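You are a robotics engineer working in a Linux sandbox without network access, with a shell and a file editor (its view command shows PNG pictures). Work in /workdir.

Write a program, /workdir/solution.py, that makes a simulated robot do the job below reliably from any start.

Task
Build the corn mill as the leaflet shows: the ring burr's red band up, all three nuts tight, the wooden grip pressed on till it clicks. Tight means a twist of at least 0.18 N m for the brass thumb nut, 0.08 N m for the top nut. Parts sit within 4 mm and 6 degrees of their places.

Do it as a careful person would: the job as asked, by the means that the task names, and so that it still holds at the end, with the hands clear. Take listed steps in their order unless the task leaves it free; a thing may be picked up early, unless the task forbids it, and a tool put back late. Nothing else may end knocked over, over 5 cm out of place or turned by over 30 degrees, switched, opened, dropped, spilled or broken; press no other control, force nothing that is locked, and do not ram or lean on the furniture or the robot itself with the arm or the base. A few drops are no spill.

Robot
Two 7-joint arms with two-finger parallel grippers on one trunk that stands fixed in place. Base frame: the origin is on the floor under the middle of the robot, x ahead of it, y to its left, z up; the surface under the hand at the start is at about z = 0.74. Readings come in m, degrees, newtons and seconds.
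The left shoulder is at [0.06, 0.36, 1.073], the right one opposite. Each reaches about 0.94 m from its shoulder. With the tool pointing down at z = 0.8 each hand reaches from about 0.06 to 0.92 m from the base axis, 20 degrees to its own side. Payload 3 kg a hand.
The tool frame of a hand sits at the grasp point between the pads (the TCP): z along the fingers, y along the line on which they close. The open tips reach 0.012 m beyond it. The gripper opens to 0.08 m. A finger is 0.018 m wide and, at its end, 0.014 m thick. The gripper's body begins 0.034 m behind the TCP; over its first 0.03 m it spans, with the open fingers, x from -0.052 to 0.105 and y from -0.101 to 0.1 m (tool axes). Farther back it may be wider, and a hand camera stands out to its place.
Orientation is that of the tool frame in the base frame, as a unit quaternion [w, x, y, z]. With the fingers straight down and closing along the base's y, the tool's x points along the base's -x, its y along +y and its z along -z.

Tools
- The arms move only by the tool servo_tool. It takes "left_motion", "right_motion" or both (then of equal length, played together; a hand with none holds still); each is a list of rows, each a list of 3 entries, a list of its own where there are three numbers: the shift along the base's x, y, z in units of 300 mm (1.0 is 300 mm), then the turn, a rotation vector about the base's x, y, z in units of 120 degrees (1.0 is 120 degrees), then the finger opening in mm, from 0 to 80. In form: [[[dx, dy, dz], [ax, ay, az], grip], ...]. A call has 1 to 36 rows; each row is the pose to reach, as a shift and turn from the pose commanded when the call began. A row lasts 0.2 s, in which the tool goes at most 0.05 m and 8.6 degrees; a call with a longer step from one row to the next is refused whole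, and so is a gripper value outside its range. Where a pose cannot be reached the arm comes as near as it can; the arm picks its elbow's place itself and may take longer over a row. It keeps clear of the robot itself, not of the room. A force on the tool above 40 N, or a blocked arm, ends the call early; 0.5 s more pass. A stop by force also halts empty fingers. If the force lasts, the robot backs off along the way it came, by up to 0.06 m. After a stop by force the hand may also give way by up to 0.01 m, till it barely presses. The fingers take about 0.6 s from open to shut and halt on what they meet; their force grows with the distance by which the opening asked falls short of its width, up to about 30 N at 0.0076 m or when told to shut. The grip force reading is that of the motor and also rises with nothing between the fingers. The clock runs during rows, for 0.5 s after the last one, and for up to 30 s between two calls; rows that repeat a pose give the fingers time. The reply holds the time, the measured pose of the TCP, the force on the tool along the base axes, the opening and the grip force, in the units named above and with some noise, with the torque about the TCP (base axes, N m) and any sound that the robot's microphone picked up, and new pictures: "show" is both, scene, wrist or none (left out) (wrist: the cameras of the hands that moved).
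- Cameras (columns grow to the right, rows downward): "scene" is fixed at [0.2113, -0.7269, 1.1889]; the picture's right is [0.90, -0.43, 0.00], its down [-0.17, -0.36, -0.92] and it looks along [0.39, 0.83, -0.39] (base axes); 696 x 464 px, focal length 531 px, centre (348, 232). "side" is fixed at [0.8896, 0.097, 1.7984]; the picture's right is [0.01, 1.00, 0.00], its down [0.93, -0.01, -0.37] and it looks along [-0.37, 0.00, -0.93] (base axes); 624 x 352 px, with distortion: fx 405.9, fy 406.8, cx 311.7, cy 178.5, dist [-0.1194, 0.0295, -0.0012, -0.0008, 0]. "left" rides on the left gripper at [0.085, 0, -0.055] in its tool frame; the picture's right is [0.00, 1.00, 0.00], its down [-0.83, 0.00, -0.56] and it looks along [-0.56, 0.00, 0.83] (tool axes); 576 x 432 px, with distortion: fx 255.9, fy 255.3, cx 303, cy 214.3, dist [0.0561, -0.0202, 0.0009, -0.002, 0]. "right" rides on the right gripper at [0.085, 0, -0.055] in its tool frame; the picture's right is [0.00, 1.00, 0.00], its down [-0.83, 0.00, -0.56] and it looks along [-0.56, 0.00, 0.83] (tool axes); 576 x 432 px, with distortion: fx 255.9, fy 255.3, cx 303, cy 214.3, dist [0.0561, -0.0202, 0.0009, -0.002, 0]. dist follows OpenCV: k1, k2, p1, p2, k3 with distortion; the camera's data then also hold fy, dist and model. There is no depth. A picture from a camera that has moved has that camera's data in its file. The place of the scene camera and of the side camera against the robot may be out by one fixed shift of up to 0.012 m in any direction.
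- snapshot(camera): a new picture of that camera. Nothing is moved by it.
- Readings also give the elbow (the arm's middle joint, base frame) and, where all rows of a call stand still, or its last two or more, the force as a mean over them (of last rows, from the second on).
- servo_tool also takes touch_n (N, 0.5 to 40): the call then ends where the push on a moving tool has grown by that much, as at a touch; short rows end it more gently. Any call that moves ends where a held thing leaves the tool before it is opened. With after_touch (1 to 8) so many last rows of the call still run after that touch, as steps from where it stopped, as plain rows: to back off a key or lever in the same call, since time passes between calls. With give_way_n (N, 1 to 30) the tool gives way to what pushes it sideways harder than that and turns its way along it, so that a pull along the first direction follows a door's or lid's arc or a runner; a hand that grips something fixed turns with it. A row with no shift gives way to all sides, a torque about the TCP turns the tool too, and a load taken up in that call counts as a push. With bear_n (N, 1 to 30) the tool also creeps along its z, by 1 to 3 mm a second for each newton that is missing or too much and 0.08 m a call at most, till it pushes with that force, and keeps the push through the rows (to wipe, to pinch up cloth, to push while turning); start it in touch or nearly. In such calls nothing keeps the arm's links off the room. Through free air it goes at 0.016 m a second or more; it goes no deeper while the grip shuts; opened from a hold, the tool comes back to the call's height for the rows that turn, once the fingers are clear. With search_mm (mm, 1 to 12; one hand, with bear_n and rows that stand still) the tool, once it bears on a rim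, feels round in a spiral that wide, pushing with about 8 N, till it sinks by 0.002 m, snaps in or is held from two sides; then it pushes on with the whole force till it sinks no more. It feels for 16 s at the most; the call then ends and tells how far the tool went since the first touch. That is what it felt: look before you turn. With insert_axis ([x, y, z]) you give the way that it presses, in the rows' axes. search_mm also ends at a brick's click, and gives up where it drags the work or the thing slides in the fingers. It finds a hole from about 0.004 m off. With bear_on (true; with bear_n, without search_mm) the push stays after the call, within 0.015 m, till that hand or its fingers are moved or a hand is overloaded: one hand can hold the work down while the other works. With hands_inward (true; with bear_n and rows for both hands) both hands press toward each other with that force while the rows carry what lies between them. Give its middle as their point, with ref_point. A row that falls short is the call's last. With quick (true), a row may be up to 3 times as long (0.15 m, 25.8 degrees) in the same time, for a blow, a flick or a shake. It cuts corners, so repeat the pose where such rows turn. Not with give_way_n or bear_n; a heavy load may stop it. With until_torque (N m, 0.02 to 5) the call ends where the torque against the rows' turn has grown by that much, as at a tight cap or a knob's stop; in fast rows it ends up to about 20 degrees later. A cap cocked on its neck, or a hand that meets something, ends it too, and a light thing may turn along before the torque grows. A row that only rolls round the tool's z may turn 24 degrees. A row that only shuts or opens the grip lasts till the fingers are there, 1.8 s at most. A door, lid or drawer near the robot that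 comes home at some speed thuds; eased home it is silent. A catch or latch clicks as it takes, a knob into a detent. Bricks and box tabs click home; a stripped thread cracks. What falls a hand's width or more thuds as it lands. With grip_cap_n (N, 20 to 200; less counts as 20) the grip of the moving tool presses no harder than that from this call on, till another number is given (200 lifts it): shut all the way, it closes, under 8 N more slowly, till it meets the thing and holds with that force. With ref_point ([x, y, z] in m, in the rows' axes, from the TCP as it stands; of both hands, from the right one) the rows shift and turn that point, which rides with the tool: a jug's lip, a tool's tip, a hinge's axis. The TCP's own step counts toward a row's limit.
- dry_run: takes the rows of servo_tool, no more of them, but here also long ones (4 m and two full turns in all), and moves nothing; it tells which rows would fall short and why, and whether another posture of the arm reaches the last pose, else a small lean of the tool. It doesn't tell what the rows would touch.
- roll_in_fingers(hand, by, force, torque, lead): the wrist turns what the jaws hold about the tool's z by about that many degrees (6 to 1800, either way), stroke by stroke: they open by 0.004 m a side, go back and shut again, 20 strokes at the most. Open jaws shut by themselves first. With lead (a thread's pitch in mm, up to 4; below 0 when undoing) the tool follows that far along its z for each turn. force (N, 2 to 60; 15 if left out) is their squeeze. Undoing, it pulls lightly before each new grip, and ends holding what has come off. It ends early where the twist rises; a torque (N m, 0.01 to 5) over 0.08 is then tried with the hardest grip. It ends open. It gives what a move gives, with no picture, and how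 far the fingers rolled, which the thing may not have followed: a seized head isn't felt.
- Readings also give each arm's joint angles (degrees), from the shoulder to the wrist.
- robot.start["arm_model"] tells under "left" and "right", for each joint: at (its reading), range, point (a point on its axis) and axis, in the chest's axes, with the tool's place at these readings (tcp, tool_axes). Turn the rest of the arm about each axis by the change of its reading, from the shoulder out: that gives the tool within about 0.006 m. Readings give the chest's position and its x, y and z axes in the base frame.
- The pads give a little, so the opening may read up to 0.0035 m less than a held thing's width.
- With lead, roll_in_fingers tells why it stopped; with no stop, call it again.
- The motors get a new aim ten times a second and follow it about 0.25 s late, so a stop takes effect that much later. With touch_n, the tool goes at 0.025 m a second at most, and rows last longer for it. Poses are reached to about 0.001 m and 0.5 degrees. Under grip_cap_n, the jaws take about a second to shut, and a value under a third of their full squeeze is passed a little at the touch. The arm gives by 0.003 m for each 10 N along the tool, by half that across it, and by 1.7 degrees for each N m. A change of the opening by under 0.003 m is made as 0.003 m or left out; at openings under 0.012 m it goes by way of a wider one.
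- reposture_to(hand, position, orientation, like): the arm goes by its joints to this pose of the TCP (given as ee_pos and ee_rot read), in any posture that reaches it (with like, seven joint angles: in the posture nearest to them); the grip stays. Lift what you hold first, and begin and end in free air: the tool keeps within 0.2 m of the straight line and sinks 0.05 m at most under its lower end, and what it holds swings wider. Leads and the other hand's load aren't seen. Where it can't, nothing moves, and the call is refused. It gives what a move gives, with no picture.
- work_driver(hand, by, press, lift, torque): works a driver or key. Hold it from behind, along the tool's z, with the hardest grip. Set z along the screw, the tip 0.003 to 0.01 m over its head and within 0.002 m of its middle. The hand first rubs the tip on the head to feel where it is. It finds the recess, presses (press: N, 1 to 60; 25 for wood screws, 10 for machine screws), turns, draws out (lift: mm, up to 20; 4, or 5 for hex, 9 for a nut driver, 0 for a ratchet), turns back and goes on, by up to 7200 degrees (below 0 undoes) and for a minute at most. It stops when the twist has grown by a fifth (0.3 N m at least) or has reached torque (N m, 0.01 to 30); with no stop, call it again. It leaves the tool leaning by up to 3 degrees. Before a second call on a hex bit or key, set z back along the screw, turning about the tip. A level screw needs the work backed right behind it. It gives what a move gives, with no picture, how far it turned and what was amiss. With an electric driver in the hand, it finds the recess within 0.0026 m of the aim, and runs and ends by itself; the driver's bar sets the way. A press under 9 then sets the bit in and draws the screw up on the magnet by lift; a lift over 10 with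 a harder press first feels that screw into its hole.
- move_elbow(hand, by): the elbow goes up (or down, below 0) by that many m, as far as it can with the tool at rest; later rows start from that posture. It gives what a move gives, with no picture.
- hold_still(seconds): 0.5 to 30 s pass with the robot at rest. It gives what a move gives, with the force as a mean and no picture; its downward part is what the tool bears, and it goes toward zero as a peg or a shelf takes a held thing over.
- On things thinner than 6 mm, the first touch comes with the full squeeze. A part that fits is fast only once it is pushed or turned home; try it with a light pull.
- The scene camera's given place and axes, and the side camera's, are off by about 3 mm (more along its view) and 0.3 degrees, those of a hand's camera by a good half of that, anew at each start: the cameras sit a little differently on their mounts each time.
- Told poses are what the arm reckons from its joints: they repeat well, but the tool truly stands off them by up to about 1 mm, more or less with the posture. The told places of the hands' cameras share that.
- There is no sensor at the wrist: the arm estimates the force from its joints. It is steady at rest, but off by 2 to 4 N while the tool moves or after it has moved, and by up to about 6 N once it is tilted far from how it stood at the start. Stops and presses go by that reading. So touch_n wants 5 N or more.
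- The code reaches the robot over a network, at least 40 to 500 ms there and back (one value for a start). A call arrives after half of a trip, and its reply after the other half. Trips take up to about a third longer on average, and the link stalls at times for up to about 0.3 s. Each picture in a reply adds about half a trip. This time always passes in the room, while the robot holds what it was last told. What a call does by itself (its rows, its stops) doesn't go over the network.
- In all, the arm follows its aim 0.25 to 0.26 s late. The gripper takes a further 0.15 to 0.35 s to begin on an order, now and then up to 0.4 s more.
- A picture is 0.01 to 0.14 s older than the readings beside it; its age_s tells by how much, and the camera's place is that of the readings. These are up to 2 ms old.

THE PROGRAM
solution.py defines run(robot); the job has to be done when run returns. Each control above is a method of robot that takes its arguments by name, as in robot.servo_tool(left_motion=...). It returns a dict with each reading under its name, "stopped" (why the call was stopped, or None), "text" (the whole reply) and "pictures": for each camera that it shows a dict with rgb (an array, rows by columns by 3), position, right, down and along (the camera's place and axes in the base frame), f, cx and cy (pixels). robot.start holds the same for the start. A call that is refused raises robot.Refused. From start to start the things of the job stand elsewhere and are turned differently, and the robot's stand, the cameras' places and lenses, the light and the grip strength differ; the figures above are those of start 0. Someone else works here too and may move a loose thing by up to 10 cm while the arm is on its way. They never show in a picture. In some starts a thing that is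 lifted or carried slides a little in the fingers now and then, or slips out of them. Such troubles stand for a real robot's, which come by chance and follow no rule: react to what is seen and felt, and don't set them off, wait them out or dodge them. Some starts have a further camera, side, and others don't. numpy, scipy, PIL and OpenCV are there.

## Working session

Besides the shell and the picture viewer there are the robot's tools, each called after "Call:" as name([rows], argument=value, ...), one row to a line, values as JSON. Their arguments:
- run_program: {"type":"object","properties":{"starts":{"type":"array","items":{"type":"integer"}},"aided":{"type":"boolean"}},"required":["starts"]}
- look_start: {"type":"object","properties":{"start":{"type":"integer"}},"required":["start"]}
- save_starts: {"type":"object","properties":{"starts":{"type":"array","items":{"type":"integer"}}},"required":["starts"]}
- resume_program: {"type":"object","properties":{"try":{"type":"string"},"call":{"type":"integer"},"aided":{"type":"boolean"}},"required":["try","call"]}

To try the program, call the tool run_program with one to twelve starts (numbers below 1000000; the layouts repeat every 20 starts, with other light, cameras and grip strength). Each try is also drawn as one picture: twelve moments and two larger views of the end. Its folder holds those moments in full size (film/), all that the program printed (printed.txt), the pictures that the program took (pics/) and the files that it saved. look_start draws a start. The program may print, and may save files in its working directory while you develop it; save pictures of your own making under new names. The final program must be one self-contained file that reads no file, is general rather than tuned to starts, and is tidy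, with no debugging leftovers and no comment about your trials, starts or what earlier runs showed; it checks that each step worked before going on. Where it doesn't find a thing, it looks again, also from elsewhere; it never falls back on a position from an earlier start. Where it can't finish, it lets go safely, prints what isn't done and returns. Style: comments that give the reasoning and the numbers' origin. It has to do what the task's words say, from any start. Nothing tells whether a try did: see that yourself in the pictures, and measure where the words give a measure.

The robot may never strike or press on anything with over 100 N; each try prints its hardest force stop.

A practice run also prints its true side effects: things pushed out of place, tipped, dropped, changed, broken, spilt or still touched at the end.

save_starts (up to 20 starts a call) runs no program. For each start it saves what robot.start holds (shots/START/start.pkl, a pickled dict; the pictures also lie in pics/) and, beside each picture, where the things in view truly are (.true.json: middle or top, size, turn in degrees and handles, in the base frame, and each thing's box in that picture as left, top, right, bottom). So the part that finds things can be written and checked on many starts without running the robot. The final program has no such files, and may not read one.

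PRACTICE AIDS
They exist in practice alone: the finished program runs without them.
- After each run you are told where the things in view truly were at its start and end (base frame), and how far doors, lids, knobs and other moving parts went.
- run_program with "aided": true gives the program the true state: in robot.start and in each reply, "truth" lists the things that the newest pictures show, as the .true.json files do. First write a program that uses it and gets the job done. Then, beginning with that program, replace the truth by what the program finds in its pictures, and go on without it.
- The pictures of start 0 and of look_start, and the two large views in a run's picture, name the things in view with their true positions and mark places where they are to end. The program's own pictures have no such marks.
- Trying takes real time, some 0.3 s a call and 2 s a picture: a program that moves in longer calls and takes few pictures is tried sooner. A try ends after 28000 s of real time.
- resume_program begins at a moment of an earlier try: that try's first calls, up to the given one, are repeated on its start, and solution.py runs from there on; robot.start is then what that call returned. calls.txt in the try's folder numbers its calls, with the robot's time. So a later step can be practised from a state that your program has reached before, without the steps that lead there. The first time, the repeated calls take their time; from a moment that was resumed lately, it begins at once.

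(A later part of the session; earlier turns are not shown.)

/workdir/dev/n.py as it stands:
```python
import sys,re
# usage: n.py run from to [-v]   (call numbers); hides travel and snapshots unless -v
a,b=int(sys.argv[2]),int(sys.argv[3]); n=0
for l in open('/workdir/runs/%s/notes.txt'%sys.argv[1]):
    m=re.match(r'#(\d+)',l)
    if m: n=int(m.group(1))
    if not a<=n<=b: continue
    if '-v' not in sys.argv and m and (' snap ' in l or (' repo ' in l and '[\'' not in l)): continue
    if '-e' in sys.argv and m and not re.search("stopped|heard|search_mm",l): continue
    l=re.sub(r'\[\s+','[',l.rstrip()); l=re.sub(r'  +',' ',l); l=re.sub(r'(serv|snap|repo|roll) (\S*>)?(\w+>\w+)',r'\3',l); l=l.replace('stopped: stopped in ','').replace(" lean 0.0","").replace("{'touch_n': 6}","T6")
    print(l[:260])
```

```bash
cd /workdir && python dev/n.py 019_start229 391 560 | cut -c1-220 | grep -v "^ *$" | head -190
```

```text
 measure_mill mill body [468.1 26.2 740.4] yaw 177.3 ERR[-0.3 -0.7 0.4] dyaw 0.3 sup (1.0s)
 measure_pin spindle [-0.0 -0.0 50.0] yaw -0.0 lean 0.5 ERR[-0.4 -0.6 0.4] dyaw -0.7 trueyaw -62.0 sup 0.75/26 (0.1s)
 measure_rise crank [-0.3 1.2 170.6] yaw 0.2 lean 4.1 ERR[-1.7 -0.3 7.0]!! dyaw -0.5 truetilt 4 trueyaw 178.0 sup 0.27/203 0.25/222 0.11/232 0.10/241 (0.4s)
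==== STEP 15 put the top nut on at call 391 cpu 130
 PLAN top nut left hold 0 cost 0.4
#392 t1001 surround>set_grip l p[198.9 -665.6 409.8] yaw -133 lean 0 F[-0.0 0.5 0.0] w39.3
 confirm top nut [81.7 340.4 -0.4] yaw -177.3 ERR[0.4 0.0 0.0] trueyaw 20.0 sup 0.57/101 0.57/101 (1.0s)
 confirm grip [76.9 439.6 -0.4] yaw -177.3 ERR[0.2 0.4 0.0] sup 0.64/135 (0.1s)
#399 t1018 surround>advance l p[82.2 341.4 47.1] yaw -177 lean 0 F[0.5 0.1 1.2] w39.3 T6
 confirm top nut [81.2 340.3 -0.4] yaw -177.3 ERR[-0.2 -0.0 0.0] trueyaw 20.0 sup 0.62/116 (0.3s)
 confirm grip [76.5 439.8 -0.4] yaw -177.3 ERR[-0.3 0.5 0.0] sup 0.63/154 (0.1s)
#402 t1021 surround>advance l p[81.7 340.5 18.5] yaw -177 lean 0 F[0.0 -0.6 1.0] w39.3 T6
#403 t1022 pinch>surround l p[80.8 340.3 18.1] yaw -177 lean 0 F[-0.9 0.1 1.1] w39.3
#404 t1023 pinch>set_grip l p[80.8 340.3 18.0] yaw -177 lean 0 F[-0.8 0.1 1.1] w24.8
#407 t1027 fetch>take l p[80.8 339.9 77.9] yaw -177 lean 0 F[-1.0 0.2 1.0] w24.8
 measure_mill mill body [467.7 25.6 739.9] yaw 177.3 ERR[0.1 -0.1 -0.1] dyaw 0.3 sup (1.2s)
 measure_load top nut [-1.5 0.6 219.2] yaw 104.6 lean 0.9 ERR[-0.3 1.1 0.1] trueyaw -58.0 sup 0.63/105 0.62/105 (0.1s)
 measure_pin spindle [0.0 -0.0 50.0] yaw -0.0 lean 0.1 ERR[0.3 -0.5 -0.1] dyaw -0.7 trueyaw -62.0 sup 0.60/33 (0.0s)
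#411 t1034 stack>thread l p[0.8 0.3 214.9] yaw 106 lean 0 F[-0.5 0.2 0.1] w24.8 {'touch_n': 8}
#412 t1035 stack>thread l p[-0.6 0.5 216.2] yaw 106 lean 0 F[-0.3 0.4 0.1] w24.8 {'touch_n': 8}
#413 t1037 lower>advance l p[0.1 0.4 205.1] yaw 105 lean 1 F[-1.1 0.5 1.4] w24.8 T6 ['stopped in row 5 (left hand): TOUCH']
#414 t1039 stack>set_grip l p[0.1 0.4 205.1] yaw 105 lean 1 F[-1.1 0.5 1.2] w32.8
#415 t1040 stack>retreat l p[-0.3 0.1 250.0] yaw 105 lean 1 F[-0.5 -0.4 0.9] w32.8
 measure_mill mill body [467.5 25.9 739.8] yaw 177.3 ERR[0.3 -0.3 -0.2] dyaw 0.3 sup (0.6s)
 measure_pin spindle [0.0 -0.0 50.0] yaw -0.0 lean 0.1 ERR[0.5 -0.7 -0.2] dyaw -0.7 trueyaw -62.0 sup 0.64/6 (0.0s)
 measure_rise top nut [-0.2 0.4 186.6] yaw -0.0 lean 0.3 ERR[-0.7 0.6 -0.6] trueyaw -58.0 sup 0.65/106 0.63/108 0.17/110 (0.0s)
==== STEP 16 tighten the top nut at call 417 cpu 137
 PLAN top nut left hold 0 cost 0.2
#418 t1046 surround>set_grip l p[-0.4 0.5 250.0] yaw 105 lean 1 F[-0.4 -0.3 0.9] w38.7
 measure_mill mill body [466.6 24.5 740.0] yaw 177.2 ERR[1.2 1.0 -0.0] dyaw 0.2 sup (0.4s)
#422 t1053 surround>advance l p[0.2 0.2 232.8] yaw -165 lean 0 F[-0.2 1.3 2.5] w38.7 T6
 measure_mill mill body [466.3 24.7 739.9] yaw 177.3 ERR[1.5 0.9 -0.1] dyaw 0.3 sup (0.3s)
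#425 t1057 surround>advance l p[-0.1 0.7 206.0] yaw -165 lean 0 F[-0.5 -0.0 2.1] w38.7 T6
#426 t1058 reach>surround l p[-0.3 0.1 205.1] yaw -165 lean 0 F[-0.4 0.1 2.4] w38.7
#427 t1059 stroke>set_grip l p[-0.4 0.3 205.1] yaw -165 lean 0 F[-0.5 -0.0 2.6] w24.8
#428 t1060 tighten_top_nut>stroke l p[-0.8 0.0 205.0] yaw -165 lean 0 F[0.5 0.0 8.4] w24.8
#429 t1063 stroke>roll l p[-0.8 0.0 204.4] yaw -45 lean 0 F[-0.9 0.4 7.3] w24.8
#430 t1064 tighten_top_nut>stroke l p[-0.7 -0.1 204.5] yaw -45 lean 0 F[-3.2 1.4 1.2] w24.8
#431 t1065 stroke>set_grip l p[-0.6 -0.1 204.5] yaw -45 lean 0 F[-0.0 0.8 0.8] w35.7
#432 t1068 stroke>roll l p[-0.5 0.2 204.9] yaw -164 lean 0 F[0.1 0.5 0.7] w35.7
 measure_mill mill body [466.7 24.8 740.0] yaw 177.2 ERR[1.1 0.8 0.0] dyaw 0.2 sup (0.5s)
 measure_rise top nut [-0.1 -0.7 186.1] yaw -165.0 lean 0.5 ERR[0.1 0.5 0.1] trueyaw 62.0 sup 0.16/138 0.70/140 0.16/144 (0.0s)
#435 t1070 crank_follows>centre_on l p[0.1 -0.9 204.5] yaw -165 lean 0 F[0.3 0.2 0.8] w35.7
 measure_crank crank [0.2 -0.4 170.2] yaw 0.6 lean 3.9 ERR[-0.8 0.3 6.2]!! dyaw -0.2 truetilt 4 trueyaw 178.0 sup 0.59/338 (0.5s)
#436 t1072 stroke>set_grip l p[0.0 -1.3 204.4] yaw -165 lean 0 F[0.4 -0.2 1.3] w24.8
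#437 t1073 tighten_top_nut>stroke l p[-0.4 -1.0 204.4] yaw -165 lean 0 F[0.9 -0.9 7.6] w24.8
#438 t1076 stroke>roll l p[-0.4 -0.6 204.0] yaw -45 lean 1 F[0.7 0.4 7.6] w24.8
#439 t1077 tighten_top_nut>stroke l p[-0.1 -1.1 203.8] yaw -45 lean 1 F[0.2 0.6 0.8] w24.8
#440 t1078 stroke>set_grip l p[-0.1 -1.1 203.8] yaw -45 lean 1 F[0.2 0.5 -0.1] w35.7
#441 t1080 stroke>roll l p[0.0 -1.1 204.1] yaw -165 lean 1 F[0.5 -0.5 0.7] w35.7
 measure_mill mill body [466.9 24.8 740.0] yaw 177.2 ERR[0.9 0.8 -0.0] dyaw 0.2 sup (0.5s)
 measure_rise top nut [-0.4 -0.3 185.5] yaw -0.0 lean 0.5 ERR[-0.4 -0.2 0.4] trueyaw -178.0 sup 0.18/139 0.65/141 0.15/146 (0.0s)
#444 t1083 crank_follows>centre_on l p[0.2 -0.3 205.0] yaw -165 lean 1 F[1.1 -1.1 1.0] w35.7
 measure_crank crank [-0.2 -0.5 170.3] yaw 0.7 lean 4.1 ERR[-0.3 0.2 6.2]!! dyaw -0.1 truetilt 4 trueyaw 178.0 sup 0.64/338 (0.6s)
#445 t1085 stroke>set_grip l p[0.1 -0.3 204.6] yaw -165 lean 0 F[0.6 -1.5 1.1] w24.8
#446 t1086 tighten_top_nut>stroke l p[-0.4 0.2 204.5] yaw -165 lean 0 F[1.4 -2.0 7.0] w24.8
#447 t1089 stroke>roll l p[-1.2 0.4 203.7] yaw -45 lean 0 F[-0.6 -0.5 7.0] w24.7
#448 t1090 tighten_top_nut>stroke l p[-0.3 0.3 203.8] yaw -45 lean 0 F[-1.3 -0.7 0.8] w24.7
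#449 t1091 stroke>set_grip l p[-0.3 0.3 203.7] yaw -45 lean 0 F[-0.3 -0.5 0.7] w35.7
#450 t1094 stroke>roll l p[-0.0 -0.1 204.7] yaw -165 lean 0 F[0.2 0.3 1.0] w35.7
 measure_mill mill body [467.0 24.8 740.0] yaw 177.4 ERR[0.8 0.8 0.0] dyaw 0.4 sup (1.3s)
 measure_rise top nut [-0.2 -0.3 185.0] yaw -0.0 lean 0.4 ERR[-0.2 -0.0 -0.0] trueyaw -59.0 sup 0.17/137 0.72/142 0.31/144 (0.1s)
#453 t1097 crank_follows>centre_on l p[-0.0 0.1 203.3] yaw -165 lean 0 F[-0.1 0.4 0.6] w35.7
 measure_crank crank [0.1 -0.1 170.3] yaw 0.2 lean 4.0 ERR[-1.1 -1.2 6.3]!! dyaw 0.5 truetilt 4 trueyaw 177.0 sup 0.65/339 (0.5s)
#454 t1099 stroke>set_grip l p[0.1 -0.0 203.3] yaw -165 lean 0 F[-0.1 0.3 0.6] w24.8
#455 t1100 tighten_top_nut>stroke l p[-0.4 0.3 203.3] yaw -165 lean 0 F[0.3 -0.4 6.7] w24.8
#456 t1102 stroke>roll l p[-0.6 0.5 202.6] yaw -45 lean 0 F[-0.3 0.2 6.4] w24.8
#457 t1104 tighten_top_nut>stroke l p[-0.8 0.2 202.7] yaw -45 lean 0 F[-0.3 0.5 1.0] w24.8
#458 t1105 stroke>set_grip l p[-0.8 0.2 202.7] yaw -45 lean 0 F[-0.1 0.3 0.5] w35.7
#459 t1107 stroke>roll l p[-0.3 -0.5 202.7] yaw -165 lean 0 F[-0.3 -0.2 1.0] w35.7
 measure_mill mill body [466.8 24.9 740.1] yaw 177.2 ERR[1.0 0.7 0.1] dyaw 0.2 sup (1.8s)
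 measure_rise top nut [-0.7 0.2 184.3] yaw -0.0 lean 0.8 ERR[0.4 0.4 0.4] trueyaw 61.0 sup 0.25/138 0.69/141 0.19/146 (0.1s)
#462 t1111 crank_follows>centre_on l p[-1.2 0.3 203.4] yaw -165 lean 0 F[-1.4 0.1 0.2] w35.7
 measure_crank crank [-0.8 0.3 170.3] yaw -0.1 lean 4.3 ERR[-0.8 -0.9 6.3]!! dyaw 0.2 truetilt 4 trueyaw 177.0 sup 0.64/337 (0.6s)
#463 t1113 stroke>set_grip l p[-1.0 0.3 203.5] yaw -165 lean 0 F[-1.5 0.2 0.7] w24.8
#464 t1114 tighten_top_nut>stroke l p[-1.5 0.6 203.4] yaw -165 lean 0 F[-0.8 -0.3 6.9] w24.8
#465 t1117 stroke>roll l p[-1.7 0.6 202.3] yaw -45 lean 0 F[1.6 1.0 6.5] w24.7
#466 t1118 tighten_top_nut>stroke l p[-0.7 0.6 202.5] yaw -45 lean 0 F[0.4 1.4 1.7] w24.7
#467 t1119 stroke>set_grip l p[-0.7 0.6 202.5] yaw -45 lean 0 F[0.8 1.3 1.1] w35.7
#468 t1122 stroke>roll l p[-0.9 0.1 203.2] yaw -165 lean 0 F[0.4 -0.5 0.8] w35.7
 measure_mill mill body [466.7 24.9 740.0] yaw 177.3 ERR[1.1 0.7 0.0] dyaw 0.3 sup (1.0s)
 measure_rise top nut [-0.6 0.1 183.7] yaw -0.0 lean 0.8 ERR[0.6 0.2 0.8] trueyaw -179.0 sup 0.23/137 0.69/142 0.23/145 (0.1s)
#471 t1125 crank_follows>centre_on l p[-0.9 0.0 203.1] yaw -165 lean 0 F[0.6 -0.6 0.7] w35.7
 measure_crank crank [-0.6 0.2 170.3] yaw -0.1 lean 4.3 ERR[-0.6 0.0 6.3]!! dyaw 0.2 truetilt 4 trueyaw 177.0 sup 0.64/337 (0.9s)
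#472 t1127 stroke>set_grip l p[-1.1 0.1 202.4] yaw -165 lean 0 F[0.4 -0.6 0.1] w24.7
#473 t1128 tighten_top_nut>stroke l p[-1.4 0.6 202.3] yaw -165 lean 0 F[0.6 -1.1 5.6] w24.7
#474 t1131 stroke>roll l p[-0.9 0.4 201.4] yaw -45 lean 0 F[0.2 0.1 6.9] w24.7
#475 t1132 tighten_top_nut>stroke l p[-0.9 0.6 201.4] yaw -45 lean 0 F[0.0 0.0 1.0] w24.7
#476 t1133 stroke>set_grip l p[-0.9 0.6 201.4] yaw -45 lean 0 F[-0.1 0.1 0.4] w35.7
#477 t1136 stroke>roll l p[-0.7 0.5 201.3] yaw -165 lean 1 F[0.1 0.0 0.9] w35.7
 measure_mill mill body [466.9 24.7 740.0] yaw 177.3 ERR[0.9 0.9 0.0] dyaw 0.3 sup (1.2s)
 measure_rise top nut [-0.6 0.1 183.0] yaw -0.0 lean 0.8 ERR[0.4 0.5 0.1] trueyaw -59.0 sup 0.26/139 0.66/141 0.18/146 (0.1s)
#480 t1140 crank_follows>centre_on l p[-0.7 -0.0 202.4] yaw -165 lean 0 F[1.1 0.4 1.1] w35.7
 measure_crank crank [-0.6 0.2 170.4] yaw -0.4 lean 4.3 ERR[-0.8 0.2 6.4]!! dyaw -0.0 truetilt 4 trueyaw 177.0 sup 0.66/341 (1.0s)
#481 t1142 stroke>set_grip l p[-0.7 -0.0 202.5] yaw -165 lean 0 F[1.1 0.3 1.2] w24.7
#482 t1143 tighten_top_nut>stroke l p[-1.2 0.3 202.4] yaw -165 lean 0 F[1.6 -0.3 7.7] w24.7
#483 t1146 stroke>roll l p[-0.6 0.8 201.4] yaw -45 lean 1 F[0.6 -0.4 7.3] w24.7
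#484 t1147 tighten_top_nut>stroke l p[-0.7 0.5 201.5] yaw -45 lean 1 F[0.4 0.4 0.9] w24.7
#485 t1148 stroke>set_grip l p[-0.7 0.6 201.5] yaw -45 lean 1 F[-0.0 0.2 0.9] w35.7
#486 t1151 stroke>roll l p[-0.3 -0.0 201.6] yaw -165 lean 1 F[1.2 -0.1 1.2] w35.7
 measure_mill mill body [466.6 24.9 740.0] yaw 177.2 ERR[1.2 0.7 0.0] dyaw 0.2 sup (1.3s)
 measure_rise top nut [-0.7 0.4 182.3] yaw -0.0 lean 0.7 ERR[0.6 -0.5 0.3] trueyaw 60.0 sup 0.24/134 0.66/141 0.15/145 (0.1s)
#489 t1155 crank_follows>centre_on l p[-0.6 0.2 201.5] yaw -165 lean 0 F[0.2 0.5 0.6] w35.7
 measure_crank crank [-0.7 0.2 170.5] yaw -0.7 lean 4.5 ERR[-0.5 0.0 6.4]!! dyaw -0.5 truetilt 4 trueyaw 177.0 sup 0.68/336 (0.8s)
#490 t1157 stroke>set_grip l p[-0.6 0.3 201.6] yaw -165 lean 0 F[0.2 0.6 0.6] w24.7
#491 t1158 tighten_top_nut>stroke l p[-1.1 0.6 201.5] yaw -165 lean 0 F[0.9 -0.1 7.1] w24.7
#492 t1160 stroke>roll l p[-1.0 0.8 200.7] yaw -45 lean 0 F[1.7 0.1 8.1] w24.7
#493 t1162 tighten_top_nut>stroke l p[-1.0 0.9 200.8] yaw -45 lean 0 F[1.0 -0.3 2.1] w24.7
#494 t1163 stroke>set_grip l p[-1.0 0.9 200.8] yaw -45 lean 0 F[0.7 -0.4 1.3] w35.7
#495 t1166 stroke>roll l p[-1.0 -0.1 200.9] yaw -165 lean 0 F[-0.5 -0.3 1.1] w35.7
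 measure_mill mill body [466.8 24.6 739.9] yaw 177.2 ERR[1.0 1.0 -0.1] dyaw 0.2 sup (0.9s)
 measure_rise top nut [-0.6 0.3 181.7] yaw -0.0 lean 0.6 ERR[-0.5 -0.3 0.6] trueyaw 179.0 sup 0.17/118 0.60/140 0.16/145 (0.1s)
#498 t1169 crank_follows>centre_on l p[-0.5 0.9 200.5] yaw -165 lean 0 F[-0.2 -0.5 0.6] w35.7
 measure_crank crank [-0.6 0.4 170.7] yaw -1.7 lean 4.4 ERR[-0.7 -0.2 6.6]!! dyaw -0.5 truetilt 4 trueyaw 176.0 sup 0.67/335 (1.1s)
#499 t1171 stroke>set_grip l p[-0.4 0.6 200.8] yaw -165 lean 0 F[-0.4 -0.5 0.9] w24.7
#500 t1172 tighten_top_nut>stroke l p[-1.0 0.9 200.9] yaw -165 lean 0 F[0.9 -2.1 9.0] w24.7
#501 t1175 stroke>roll l p[-0.9 0.9 199.7] yaw -45 lean 0 F[0.5 -2.2 10.0] w24.7
#502 t1176 tighten_top_nut>stroke l p[-0.3 1.0 199.9] yaw -45 lean 0 F[-0.6 -0.1 1.4] w24.7
#503 t1177 stroke>set_grip l p[-0.4 1.0 199.9] yaw -45 lean 0 F[-0.6 -0.2 1.8] w35.7
#504 t1180 stroke>roll l p[-0.1 0.0 199.6] yaw -164 lean 1 F[-0.0 0.1 0.8] w35.7
 measure_mill mill body [466.8 24.7 740.0] yaw 177.4 ERR[1.0 0.8 -0.0] dyaw 0.4 sup (1.5s)
 measure_rise top nut [-0.3 0.6 180.8] yaw -0.0 lean 0.3 ERR[-0.1 -0.2 -0.2] trueyaw -61.0 sup 0.19/114 0.59/141 0.17/147 (0.1s)
#507 t1184 crank_follows>centre_on l p[-1.3 1.5 199.9] yaw -165 lean 0 F[0.4 -0.1 1.1] w35.7
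 measure_crank crank [0.1 0.9 170.5] yaw -19.9 lean 3.6 ERR[-0.8 0.6 5.5]!! dyaw -0.6 truetilt 3 trueyaw 158.0 sup 0.69/349 (0.9s)
#508 t1186 stroke>set_grip l p[-1.0 0.7 199.9] yaw -165 lean 0 F[0.3 -0.1 1.3] w24.7
#509 t1187 tighten_top_nut>stroke l p[-1.4 0.7 199.8] yaw -165 lean 0 F[1.3 -1.2 7.6] w24.7
#510 t1190 stroke>roll l p[-1.4 0.5 199.7] yaw -45 lean 0 F[-0.1 -1.4 9.8] w24.7
#511 t1191 tighten_top_nut>stroke l p[-0.6 0.3 199.8] yaw -45 lean 0 F[-0.8 0.4 1.6] w24.7
#512 t1192 stroke>set_grip l p[-0.6 0.3 199.7] yaw -45 lean 0 F[-0.2 -0.0 1.1] w35.7
#513 t1195 stroke>roll l p[-0.8 0.8 199.0] yaw -165 lean 1 F[0.0 -0.7 1.9] w35.7
 measure_mill mill body [466.5 24.9 740.0] yaw 177.2 ERR[1.3 -0.3 -0.0] dyaw 0.2 sup (1.6s)
 measure_rise top nut [-0.8 1.1 181.3] yaw 0.0 lean 1.2 ERR[0.5 0.4 1.3] trueyaw 59.0 sup 0.17/108 0.19/136 0.65/145 (0.1s)
#516 t1198 crank_follows>centre_on l p[-0.8 1.4 200.3] yaw -165 lean 0 F[-0.7 -0.5 1.7] w35.7
 measure_crank crank [-1.5 -0.1 170.6] yaw 112.4 lean 3.3 ERR[0.9 -1.5 5.5]!! dyaw -0.4 truetilt 3 trueyaw -70.0 sup 0.60/225 (1.0s)
#517 t1201 hard_stroke>set_grip l p[-0.9 1.3 200.3] yaw -165 lean 0 F[-0.8 -0.7 1.7] w24.7
#518 t1202 tighten_top_nut>hard_stroke l p[-0.5 -1.5 200.5] yaw -165 lean 1 F[-0.6 4.4 1.0] w24.7
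#519 t1205 tighten_top_nut>hard_stroke l p[-2.2 -1.7 197.3] yaw -165 lean 1 F[1.4 -0.0 23.4] w24.8 {'bear_n': 25}
#520 t1208 hard_stroke>roll l p[-2.3 -1.4 195.4] yaw 105 lean 2 F[2.3 0.7 24.0] w24.8 {'bear_n': 25}
#521 t1208 hard_stroke>unload l p[-2.1 -1.4 195.4] yaw 105 lean 2 F[-0.3 2.5 13.4] w24.8
#522 t1209 hard_stroke>unload l p[-1.8 -1.5 195.4] yaw 105 lean 1 F[-0.5 3.7 6.9] w24.8
#523 t1210 hard_stroke>unload l p[-1.8 -1.5 195.5] yaw 105 lean 1 F[-0.9 4.4 3.2] w24.8
#524 t1211 tighten_top_nut>hard_stroke l p[-1.1 0.2 195.4] yaw 105 lean 1 F[-0.9 -1.2 3.5] w24.8
#525 t1212 hard_stroke>set_grip l p[-1.0 1.1 193.5] yaw 105 lean 1 F[0.2 0.0 0.4] w35.7
#526 t1214 hard_stroke>roll l p[-0.8 0.4 193.1] yaw -165 lean 1 F[-0.1 -0.2 0.3] w35.7
 measure_mill mill body [466.9 25.0 740.0] yaw 177.2 ERR[0.9 0.6 0.0] dyaw 0.2 sup (4.9s)
 measure_rise top nut [-0.1 0.6 180.7] yaw -0.0 lean 0.5 ERR[-0.9 -0.3 0.8] trueyaw -30.0 sup 0.26/142 0.67/148 0.21/153 (0.1s)
#529 t1221 crank_follows>centre_on l p[-0.1 1.2 199.7] yaw -165 lean 0 F[1.0 0.3 0.3] w35.7
 measure_crank crank [0.5 0.8 170.4] yaw 30.9 lean 3.4 ERR[-0.1 -1.1 5.4]!! dyaw 0.0 truetilt 3 trueyaw -152.0 sup 0.73/374 (1.3s)
#530 t1224 hard_stroke>set_grip l p[-0.1 1.1 199.8] yaw -165 lean 0 F[1.0 0.1 0.4] w24.7
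#531 t1225 tighten_top_nut>hard_stroke l p[-0.3 -2.0 199.9] yaw -165 lean 1 F[-1.2 6.4 0.0] w24.7
#532 t1227 tighten_top_nut>hard_stroke l p[-2.3 -1.7 196.0] yaw -165 lean 1 F[0.2 1.8 24.7] w24.7 {'bear_n': 25}
#533 t1230 hard_stroke>roll l p[-1.9 -0.8 195.3] yaw 105 lean 2 F[3.9 2.9 23.4] w24.8 {'bear_n': 25}
#534 t1231 hard_stroke>unload l p[-1.7 -0.8 195.3] yaw 105 lean 2 F[1.7 4.4 15.5] w24.8
#535 t1232 hard_stroke>unload l p[-1.1 -1.0 195.3] yaw 105 lean 2 F[-0.6 6.8 4.7] w24.8
#536 t1233 hard_stroke>unload l p[-0.8 -1.0 195.3] yaw 105 lean 2 F[0.3 7.0 2.7] w24.8
#537 t1234 tighten_top_nut>hard_stroke l p[-1.2 0.3 195.3] yaw 105 lean 2 F[0.1 -0.8 3.9] w24.8
#538 t1235 hard_stroke>set_grip l p[0.1 0.4 193.3] yaw 105 lean 1 F[0.6 0.6 -0.2] w35.7
#539 t1236 hard_stroke>roll l p[0.0 1.2 193.6] yaw -165 lean 1 F[0.3 -0.1 1.6] w35.7
 measure_mill mill body [466.6 25.0 740.1] yaw 177.3 ERR[1.2 0.6 0.1] dyaw 0.3 sup (4.7s)
 measure_rise top nut [0.0 0.3 176.2] yaw -0.0 ERR[0.3 1.4 -3.7]!! trueyaw -121.0 sup 0.17/112 0.16/146 0.12/150 (0.2s)
PRINT Trouble: the top nut doesn't show between the fingers.
#542 t1244 serv recover l p[0.1 1.0 214.9] yaw -165 lean 1 F[-0.6 -0.3 0.0] w35.7 {'touch_n': 15}
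 PLAN top nut right hold 0 cost 1.1
#543 t1254 surround>set_grip r p[131.7 732.4 409.9] yaw 138 lean 0 F[1.5 -0.8 -1.0] w39.4
 measure_mill mill body [467.1 26.0 740.1] yaw 177.3 ERR[0.8 -0.4 0.1] dyaw 0.3 sup (2.7s)
#550 t1272 surround>advance r p[-0.9 0.1 227.8] yaw 15 lean 0 F[0.8 -0.1 -1.9] w39.4 T6
 measure_mill mill body [467.4 26.2 740.0] yaw 177.3 ERR[0.4 -0.7 0.0] dyaw 0.3 sup (3.3s)
#553 t1278 surround>advance r p[-0.1 0.1 199.4] yaw 15 lean 0 F[-0.5 0.1 -1.1] w39.4 T6
#554 t1279 reach>surround r p[-0.1 0.0 200.7] yaw 15 lean 0 F[0.2 -0.5 -1.0] w39.4
#555 t1281 stroke>set_grip r p[-0.1 0.0 200.8] yaw 15 lean 0 F[0.1 -0.5 -0.9] w24.4
#556 t1282 tighten_top_nut>stroke r p[-0.5 0.1 200.7] yaw 15 lean 0 F[0.9 -0.2 7.0] w24.4
#557 t1284 stroke>roll r p[-0.1 -0.5 200.7] yaw 135 lean 0 F[0.0 1.4 6.4] w24.4
#558 t1285 tighten_top_nut>stroke r p[-0.1 0.1 200.7] yaw 135 lean 0 F[-0.6 -0.3 0.8] w24.4
#559 t1287 stroke>set_grip r p[-0.1 0.1 199.9] yaw 135 lean 0 F[-0.0 0.1 -2.1] w36.4
#560 t1290 stroke>roll r p[0.0 0.4 200.4] yaw 15 lean 0 F[-0.5 -0.2 -0.9] w36.4
```

```bash
cd /workdir && python dev/n.py 019_start229 242 272 | cut -c1-300 | grep -v "^ *$" | tail -28; python dev/n.py 019_start229 303 336 | cut -c1-300 | grep -E "roll|rise|call" ; echo; python dev/n.py 019_start225 230 360 | cut -c1-300 | grep -E "roll|rise|call|PRINT|tighten_thumb"; grep -n "twist\|turned\|went" runs/019_start229/printed.txt | head
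```

```text
#247 t407 surround>advance l p[-64.4 -0.1 201.0] yaw -180 lean 0 F[0.2 -0.4 1.3] w38.6 T6
 measure_mill mill body [468.2 24.2 739.9] yaw 176.7 ERR[0.6 -0.6 -0.1] dyaw -0.3 sup (0.6s)
 confirm thumb nut [-48.0 127.1 0.1] yaw -176.7 ERR[1.2 0.6 0.0] trueyaw -56.0 sup 0.79/57 (0.0s)
#250 t411 surround>advance l p[-63.3 0.4 172.7] yaw -180 lean 0 F[0.1 -0.3 0.9] w38.6 T6
#251 t412 reach>surround l p[-64.4 0.2 172.7] yaw -180 lean 0 F[0.2 -0.2 0.5] w38.6
#252 t454 roll tighten_thumb_nut l p[-64.5 -0.1 171.8] yaw -1 lean 1 F[0.7 0.2 1.1] w38.7 q[1 22 36 119 -19 45 -135] {'by': 720, 'lead': 1.0, 'torque': 0.25} ['fingers rolled: 720.0', 'strokes: 5']
#253 t455 tighten_thumb_nut>set_grip l p[-64.5 -0.1 171.8] yaw -1 lean 1 F[0.8 0.2 1.1] w38.7
 measure_mill mill body [469.2 24.3 740.0] yaw 177.0 ERR[-0.4 -0.8 -0.0] dyaw -0.0 sup (1.0s)
 measure_rise thumb nut [-64.4 0.3 154.8] yaw 180.0 lean 0.3 ERR[-0.5 0.5 0.8] trueyaw 70.0 sup 0.12/126 0.67/131 0.11/137 (0.1s)
#256 t458 tighten_thumb_nut>centre_on l p[-64.7 -0.1 171.8] yaw -1 lean 0 F[0.6 -0.2 0.4] w38.7
#257 t509 roll tighten_thumb_nut l p[-64.3 0.3 170.2] yaw -2 lean 0 F[0.1 -1.2 -0.3] w38.7 q[-2 23 39 119 -20 45 -136] {'by': 720, 'lead': 1.0, 'torque': 0.25} ['fingers rolled: 720.0', 'strokes: 5']
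#258 t510 tighten_thumb_nut>set_grip l p[-64.3 0.3 170.2] yaw -2 lean 0 F[0.1 -1.2 -0.4] w38.7
 measure_mill mill body [469.5 24.1 739.8] yaw 177.0 ERR[-0.7 0.4 -0.2] dyaw 0.0 sup (1.0s)
 measure_rise thumb nut [-64.4 0.2 152.9] yaw 0.0 lean 0.1 ERR[-0.9 0.4 0.7] trueyaw 70.0 sup 0.69/128 0.69/134 0.11/136 (0.1s)
#261 t513 tighten_thumb_nut>centre_on l p[-64.0 0.1 169.7] yaw -2 lean 0 F[0.1 -0.5 1.0] w38.7
#262 t564 roll tighten_thumb_nut l p[-63.4 0.4 166.8] yaw -2 lean 0 F[-1.1 -0.6 0.7] w38.7 q[-2 24 39 119 -22 45 -135] {'by': 720, 'lead': 1.0, 'torque': 0.25} ['fingers rolled: 720.0', 'strokes: 5']
#263 t565 tighten_thumb_nut>set_grip l p[-63.4 0.3 166.8] yaw -2 lean 0 F[-1.0 -0.6 0.7] w38.7
 measure_mill mill body [469.5 23.8 739.8] yaw 176.9 ERR[0.3 0.7 -0.2] dyaw -0.1 sup (1.1s)
 measure_rise thumb nut [-64.6 -0.0 151.1] yaw 0.0 lean 0.2 ERR[-1.0 0.5 0.9] trueyaw 70.0 sup 0.66/119 0.71/136 0.13/139 (0.1s)
#266 t569 tighten_thumb_nut>centre_on l p[-64.4 0.1 168.2] yaw -2 lean 0 F[0.4 -0.6 0.5] w38.7
#267 t601 roll tighten_thumb_nut l p[-64.2 0.3 167.7] yaw 112 lean 0 F[-0.5 -0.0 0.9] w38.6 q[15 20 21 120 -10 42 -28] {'by': 720, 'lead': 1.0, 'torque': 0.25} ['fingers rolled: 111.0', 'strokes: 4', 'stopped: the twist at the wrist rose to the torque asked fo
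#268 t602 tighten_thumb_nut>set_grip l p[-64.2 0.3 167.7] yaw 112 lean 0 F[-0.5 -0.0 0.9] w38.6
 measure_mill mill body [469.2 24.4 740.1] yaw 176.7 ERR[0.6 0.2 0.1] dyaw -0.3 sup (1.0s)
 measure_rise thumb nut [-64.3 -0.3 150.1] yaw 0.0 lean 0.5 ERR[-0.5 0.2 1.2] trueyaw -56.0 sup 0.22/116 0.65/118 0.09/133 (0.1s)
#271 t605 tighten_thumb_nut>centre_on l p[-64.5 -0.4 167.2] yaw 112 lean 0 F[-0.8 0.1 1.1] w38.6
#272 t606 tighten_thumb_nut>retreat l p[-64.2 -1.0 214.3] yaw 112 lean 0 F[-0.3 -0.8 0.9] w38.6
==== STEP 11 put a thumb nut on at call 272 cpu 96
 PLAN thumb nut right hold 0 cost 0.3
 measure_rise thumb nut [64.4 -0.5 155.7] yaw 0.0 lean 0.5 ERR[-1.0 0.4 -0.7] trueyaw -137.0 sup 0.77/83 0.57/84 0.24/86 (0.1s)
==== STEP 12 tighten that thumb nut at call 303 cpu 103
#316 t734 roll tighten_thumb_nut l p[64.1 0.7 171.7] yaw 120 lean 1 F[0.1 1.0 0.6] w38.7 q[26 4 18 141 -3 35 -17] {'by': 720, 'lead': 1.0, 'torque': 0.25} ['fingers rolled: 720.0', 'strokes: 6']
 measure_rise thumb nut [64.4 -0.3 154.9] yaw 120.0 lean 0.7 ERR[0.0 -0.6 0.7] trueyaw -138.0 sup 0.16/128 0.74/133 0.14/133 (0.0s)
#321 t790 roll tighten_thumb_nut l p[64.2 1.4 169.8] yaw 120 lean 1 F[-0.2 -0.0 1.3] w38.7 q[23 4 21 141 -2 35 -18] {'by': 720, 'lead': 1.0, 'torque': 0.25} ['fingers rolled: 720.0', 'strokes: 6']
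 measure_rise thumb nut [64.4 -0.3 152.9] yaw 0.0 lean 0.8 ERR[0.5 -0.3 0.8] trueyaw -138.0 sup 0.19/130 0.71/132 0.14/137 (0.1s)
#326 t858 roll tighten_thumb_nut l p[64.3 0.8 168.1] yaw 120 lean 1 F[1.0 0.1 1.4] w39.3 q[21 4 22 142 -2 34 -18] {'by': 720, 'lead': 1.0, 'torque': 0.25} ['fingers rolled: 720.0', 'strokes: 8']
 measure_rise thumb nut [64.3 -0.2 151.0] yaw 0.0 lean 0.7 ERR[-0.0 -0.5 0.9] trueyaw -151.0 sup 0.12/117 0.66/133 0.16/136 (0.1s)
#331 t898 roll tighten_thumb_nut l p[64.8 0.8 168.3] yaw 106 lean 0 F[0.4 -0.2 0.7] w39.6 q[21 4 23 141 -3 35 -30] {'by': 720, 'lead': 1.0, 'torque': 0.25} ['fingers rolled: 193.0', 'strokes: 5', 'stopped: the twist at the wrist rose to the torque asked for']
 measure_rise thumb nut [64.0 -0.3 150.6] yaw 0.0 lean 0.7 ERR[0.7 -0.3 0.6] trueyaw -151.0 sup 0.18/115 0.70/117 0.12/133 (0.1s)
==== STEP 13 fit the spacer at call 336 cpu 114

 measure_rise thumb nut [-64.6 -0.3 155.3] yaw -0.0 lean 0.6 ERR[0.7 0.3 -0.9] trueyaw -8.0 sup 0.68/85 0.21/86 0.18/87 (0.1s)
==== STEP 10 tighten that thumb nut at call 241 cpu 82
#251 t500 roll tighten_thumb_nut l p[-65.5 -0.5 170.8] yaw 29 lean 0 F[4.0 -0.4 1.8] w38.8 q[20 -5 9 152 2 33 -28] {'by': 720, 'lead': 1.0, 'torque': 0.25} ['fingers rolled: 720.0', 'strokes: 6']
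#252 t501 tighten_thumb_nut>set_grip l p[-65.5 -0.5 170.8] yaw 29 lean 0 F[4.0 -0.4 1.8] w38.8
 measure_rise thumb nut [-64.8 -0.2 154.3] yaw 30.0 lean 0.6 ERR[0.7 0.4 -0.0] trueyaw -10.0 sup 0.51/119 0.60/123 0.17/127 (0.1s)
#255 t504 tighten_thumb_nut>centre_on l p[-64.8 -0.3 170.8] yaw 29 lean 0 F[3.7 0.3 1.1] w38.8
#256 t555 roll tighten_thumb_nut l p[-65.1 -0.6 169.8] yaw 29 lean 1 F[0.5 -1.0 0.2] w38.8 q[18 -5 11 152 1 33 -27] {'by': 720, 'lead': 1.0, 'torque': 0.25} ['fingers rolled: 720.0', 'strokes: 6']
#257 t556 tighten_thumb_nut>set_grip l p[-65.1 -0.6 169.8] yaw 29 lean 1 F[0.5 -1.0 0.2] w38.8
 measure_rise thumb nut [-64.4 -0.0 151.7] yaw -0.0 lean 0.5 ERR[1.3 0.3 -0.5] trueyaw -11.0 sup 0.56/120 0.22/122 0.16/128 (0.1s)
#260 t560 tighten_thumb_nut>centre_on l p[-64.5 -0.8 168.6] yaw 28 lean 0 F[0.6 -1.3 1.7] w38.8
#261 t611 roll tighten_thumb_nut l p[-65.4 -0.6 166.5] yaw 28 lean 0 F[1.7 -0.9 0.8] w38.8 q[17 -5 12 152 2 32 -29] {'by': 720, 'lead': 1.0, 'torque': 0.25} ['fingers rolled: 720.0', 'strokes: 6']
#262 t612 tighten_thumb_nut>set_grip l p[-65.4 -0.6 166.5] yaw 28 lean 0 F[1.7 -1.0 0.8] w38.8
 measure_rise thumb nut [-64.7 -0.2 150.1] yaw -0.0 lean 0.5 ERR[1.0 -0.2 -0.2] trueyaw -11.0 sup 0.40/109 0.59/123 0.16/129 (0.1s)
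#265 t615 tighten_thumb_nut>centre_on l p[-64.6 -0.6 167.8] yaw 28 lean 0 F[0.8 -1.0 -0.1] w38.8
#266 t641 roll tighten_thumb_nut l p[-65.9 -0.3 167.5] yaw -37 lean 0 F[0.6 1.2 1.6] w38.5 q[21 -5 8 152 2 32 -94] {'by': 720, 'lead': 1.0, 'torque': 0.25} ['fingers rolled: 113.0', 'strokes: 4', 'stopped: the twist at the wrist rose to the torque asked for']
#267 t642 tighten_thumb_nut>set_grip l p[-65.9 -0.3 167.5] yaw -37 lean 0 F[0.6 1.3 1.6] w38.5
 measure_rise thumb nut [-65.0 -0.8 149.4] yaw -0.0 lean 0.9 ERR[0.8 -0.7 0.4] trueyaw -135.0 sup 0.20/101 0.56/110 0.10/125 (0.1s)
#270 t646 tighten_thumb_nut>centre_on l p[-65.1 -0.8 166.1] yaw -37 lean 0 F[0.3 1.2 1.7] w38.5
#271 t647 tighten_thumb_nut>retreat l p[-65.5 -0.8 214.7] yaw -37 lean 0 F[2.1 1.4 0.3] w38.5
==== STEP 11 put a thumb nut on at call 271 cpu 96
 measure_rise thumb nut [63.5 -0.2 157.0] yaw 0.0 lean 0.2 ERR[-0.0 0.7 0.7] trueyaw -121.0 sup 0.59/83 0.63/86 0.22/87 (0.1s)
==== STEP 12 tighten that thumb nut at call 296 cpu 102
#306 t754 roll tighten_thumb_nut l p[64.6 -0.6 171.5] yaw 14 lean 1 F[0.6 0.8 -0.5] w39.5 q[29 7 12 137 -2 36 -27] {'by': 720, 'lead': 1.0, 'torque': 0.25} ['fingers rolled: 720.0', 'strokes: 6']
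#307 t755 tighten_thumb_nut>set_grip l p[64.6 -0.6 171.5] yaw 14 lean 1 F[0.5 0.8 -0.4] w39.5
 measure_rise thumb nut [63.8 -0.6 154.5] yaw 15.0 lean 0.5 ERR[0.1 -0.6 0.4] trueyaw -115.0 sup 0.23/120 0.69/125 0.14/128 (0.1s)
#310 t758 tighten_thumb_nut>centre_on l p[63.8 -0.6 172.2] yaw 15 lean 0 F[1.8 1.1 1.7] w39.5
#311 t809 roll tighten_thumb_nut l p[64.1 -0.6 169.2] yaw 15 lean 1 F[0.4 0.5 0.6] w38.8 q[22 8 18 136 -5 36 -25] {'by': 720, 'lead': 1.0, 'torque': 0.25} ['fingers rolled: 720.0', 'strokes: 6']
#312 t810 tighten_thumb_nut>set_grip l p[64.1 -0.6 169.2] yaw 15 lean 1 F[0.4 0.5 0.6] w38.8
 measure_rise thumb nut [63.8 -0.4 152.6] yaw 0.0 lean 0.4 ERR[0.3 -0.5 0.6] trueyaw -115.0 sup 0.19/119 0.67/124 0.13/129 (0.1s)
#315 t814 tighten_thumb_nut>centre_on l p[64.0 -0.1 170.3] yaw 15 lean 0 F[0.7 -0.9 1.3] w38.8
#316 t879 roll tighten_thumb_nut l p[64.2 -0.8 169.0] yaw 166 lean 0 F[1.9 -1.3 2.0] w39.2 q[-34 29 75 134 -40 46 -209] {'by': 720, 'lead': 1.0, 'torque': 0.25} ['fingers rolled: 720.0', 'strokes: 8']
#317 t880 tighten_thumb_nut>set_grip l p[64.2 -0.8 169.0] yaw 166 lean 0 F[1.9 -1.4 1.9] w39.2
 measure_rise thumb nut [64.2 0.3 149.0] yaw 0.0 lean 0.4 ERR[-1.4 -0.2 -0.9] trueyaw -133.0 sup 0.42/109 0.18/122 0.17/127 (0.1s)
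#320 t883 tighten_thumb_nut>centre_on l p[65.2 -0.4 166.0] yaw 166 lean 0 F[1.1 1.2 0.7] w39.2
#321 t953 roll tighten_thumb_nut l p[66.6 -0.1 166.3] yaw -7 lean 0 F[0.1 -0.6 1.5] w39.5 q[1 10 40 136 -10 36 -42] {'by': 720, 'lead': 1.0, 'torque': 0.25} ['fingers rolled: 534.0', 'strokes: 7', 'stopped: the twist at the wrist rose to the torque asked for']
#322 t954 tighten_thumb_nut>set_grip l p[66.6 -0.1 166.3] yaw -7 lean 0 F[0.1 -0.6 1.6] w39.5
PRINT Trouble: the mill isn't where it was.
#343 t1047 roll tighten_thumb_nut r p[64.0 -1.0 166.0] yaw -38 lean 1 F[-0.6 -0.8 1.2] w39.5 q[10 16 36 128 -16 40 -180] {'by': 720, 'lead': 1.0, 'torque': 0.25} ['fingers rolled: 264.0', 'strokes: 7', 'stopped: the twist at the wrist rose to the torque asked 
#344 t1048 tighten_thumb_nut>set_grip r p[64.0 -1.0 166.0] yaw -38 lean 1 F[-0.6 -0.8 1.3] w39.5
 measure_rise thumb nut [64.0 0.0 150.4] yaw -135.0 lean 0.5 ERR[-0.2 0.3 0.5] trueyaw -134.0 sup 0.17/80 0.19/116 0.67/128 (0.0s)
#347 t1051 tighten_thumb_nut>centre_on r p[64.4 -0.4 167.4] yaw -38 lean 0 F[-0.7 -1.0 1.1] w39.5
#348 t1052 tighten_thumb_nut>retreat r p[64.4 -0.4 214.8] yaw -38 lean 0 F[0.5 -0.3 0.3] w39.5
==== STEP 13 fit the spacer at call 348 cpu 126
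```

```bash
cd /workdir && grep -h "roll_in\| roll " runs/019_start229/notes.txt runs/019_start225/notes.txt | grep "tighten_thumb" | sed 's/.*w[0-9.]* q/q/' | cut -c1-420
```

```text
q[   1   22   36  119  -19   45 -135] {'by': 720, 'lead': 1.0, 'torque': 0.25} ['fingers rolled: 720.0', 'strokes: 5']
q[  -2   23   39  119  -20   45 -136] {'by': 720, 'lead': 1.0, 'torque': 0.25} ['fingers rolled: 720.0', 'strokes: 5']
q[  -2   24   39  119  -22   45 -135] {'by': 720, 'lead': 1.0, 'torque': 0.25} ['fingers rolled: 720.0', 'strokes: 5']
q[ 15  20  21 120 -10  42 -28] {'by': 720, 'lead': 1.0, 'torque': 0.25} ['fingers rolled: 111.0', 'strokes: 4', 'stopped: the twist at the wrist rose to the torque asked for']
q[ 26   4  18 141  -3  35 -17] {'by': 720, 'lead': 1.0, 'torque': 0.25} ['fingers rolled: 720.0', 'strokes: 6']
q[ 23   4  21 141  -2  35 -18] {'by': 720, 'lead': 1.0, 'torque': 0.25} ['fingers rolled: 720.0', 'strokes: 6']
q[ 21   4  22 142  -2  34 -18] {'by': 720, 'lead': 1.0, 'torque': 0.25} ['fingers rolled: 720.0', 'strokes: 8']
q[ 21   4  23 141  -3  35 -30] {'by': 720, 'lead': 1.0, 'torque': 0.25} ['fingers rolled: 193.0', 'strokes: 5', 'stopped: the twist at the wrist rose to the torque asked for']
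q[ 20  -5   9 152   2  33 -28] {'by': 720, 'lead': 1.0, 'torque': 0.25} ['fingers rolled: 720.0', 'strokes: 6']
q[ 18  -5  11 152   1  33 -27] {'by': 720, 'lead': 1.0, 'torque': 0.25} ['fingers rolled: 720.0', 'strokes: 6']
q[ 17  -5  12 152   2  32 -29] {'by': 720, 'lead': 1.0, 'torque': 0.25} ['fingers rolled: 720.0', 'strokes: 6']
q[ 21  -5   8 152   2  32 -94] {'by': 720, 'lead': 1.0, 'torque': 0.25} ['fingers rolled: 113.0', 'strokes: 4', 'stopped: the twist at the wrist rose to the torque asked for']
q[ 29   7  12 137  -2  36 -27] {'by': 720, 'lead': 1.0, 'torque': 0.25} ['fingers rolled: 720.0', 'strokes: 6']
q[ 22   8  18 136  -5  36 -25] {'by': 720, 'lead': 1.0, 'torque': 0.25} ['fingers rolled: 720.0', 'strokes: 6']
q[ -34   29   75  134  -40   46 -209] {'by': 720, 'lead': 1.0, 'torque': 0.25} ['fingers rolled: 720.0', 'strokes: 8']
q[  1  10  40 136 -10  36 -42] {'by': 720, 'lead': 1.0, 'torque': 0.25} ['fingers rolled: 534.0', 'strokes: 7', 'stopped: the twist at the wrist rose to the torque asked for']
q[  10   16   36  128  -16   40 -180] {'by': 720, 'lead': 1.0, 'torque': 0.25} ['fingers rolled: 264.0', 'strokes: 7', 'stopped: the twist at the wrist rose to the torque asked for']
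```

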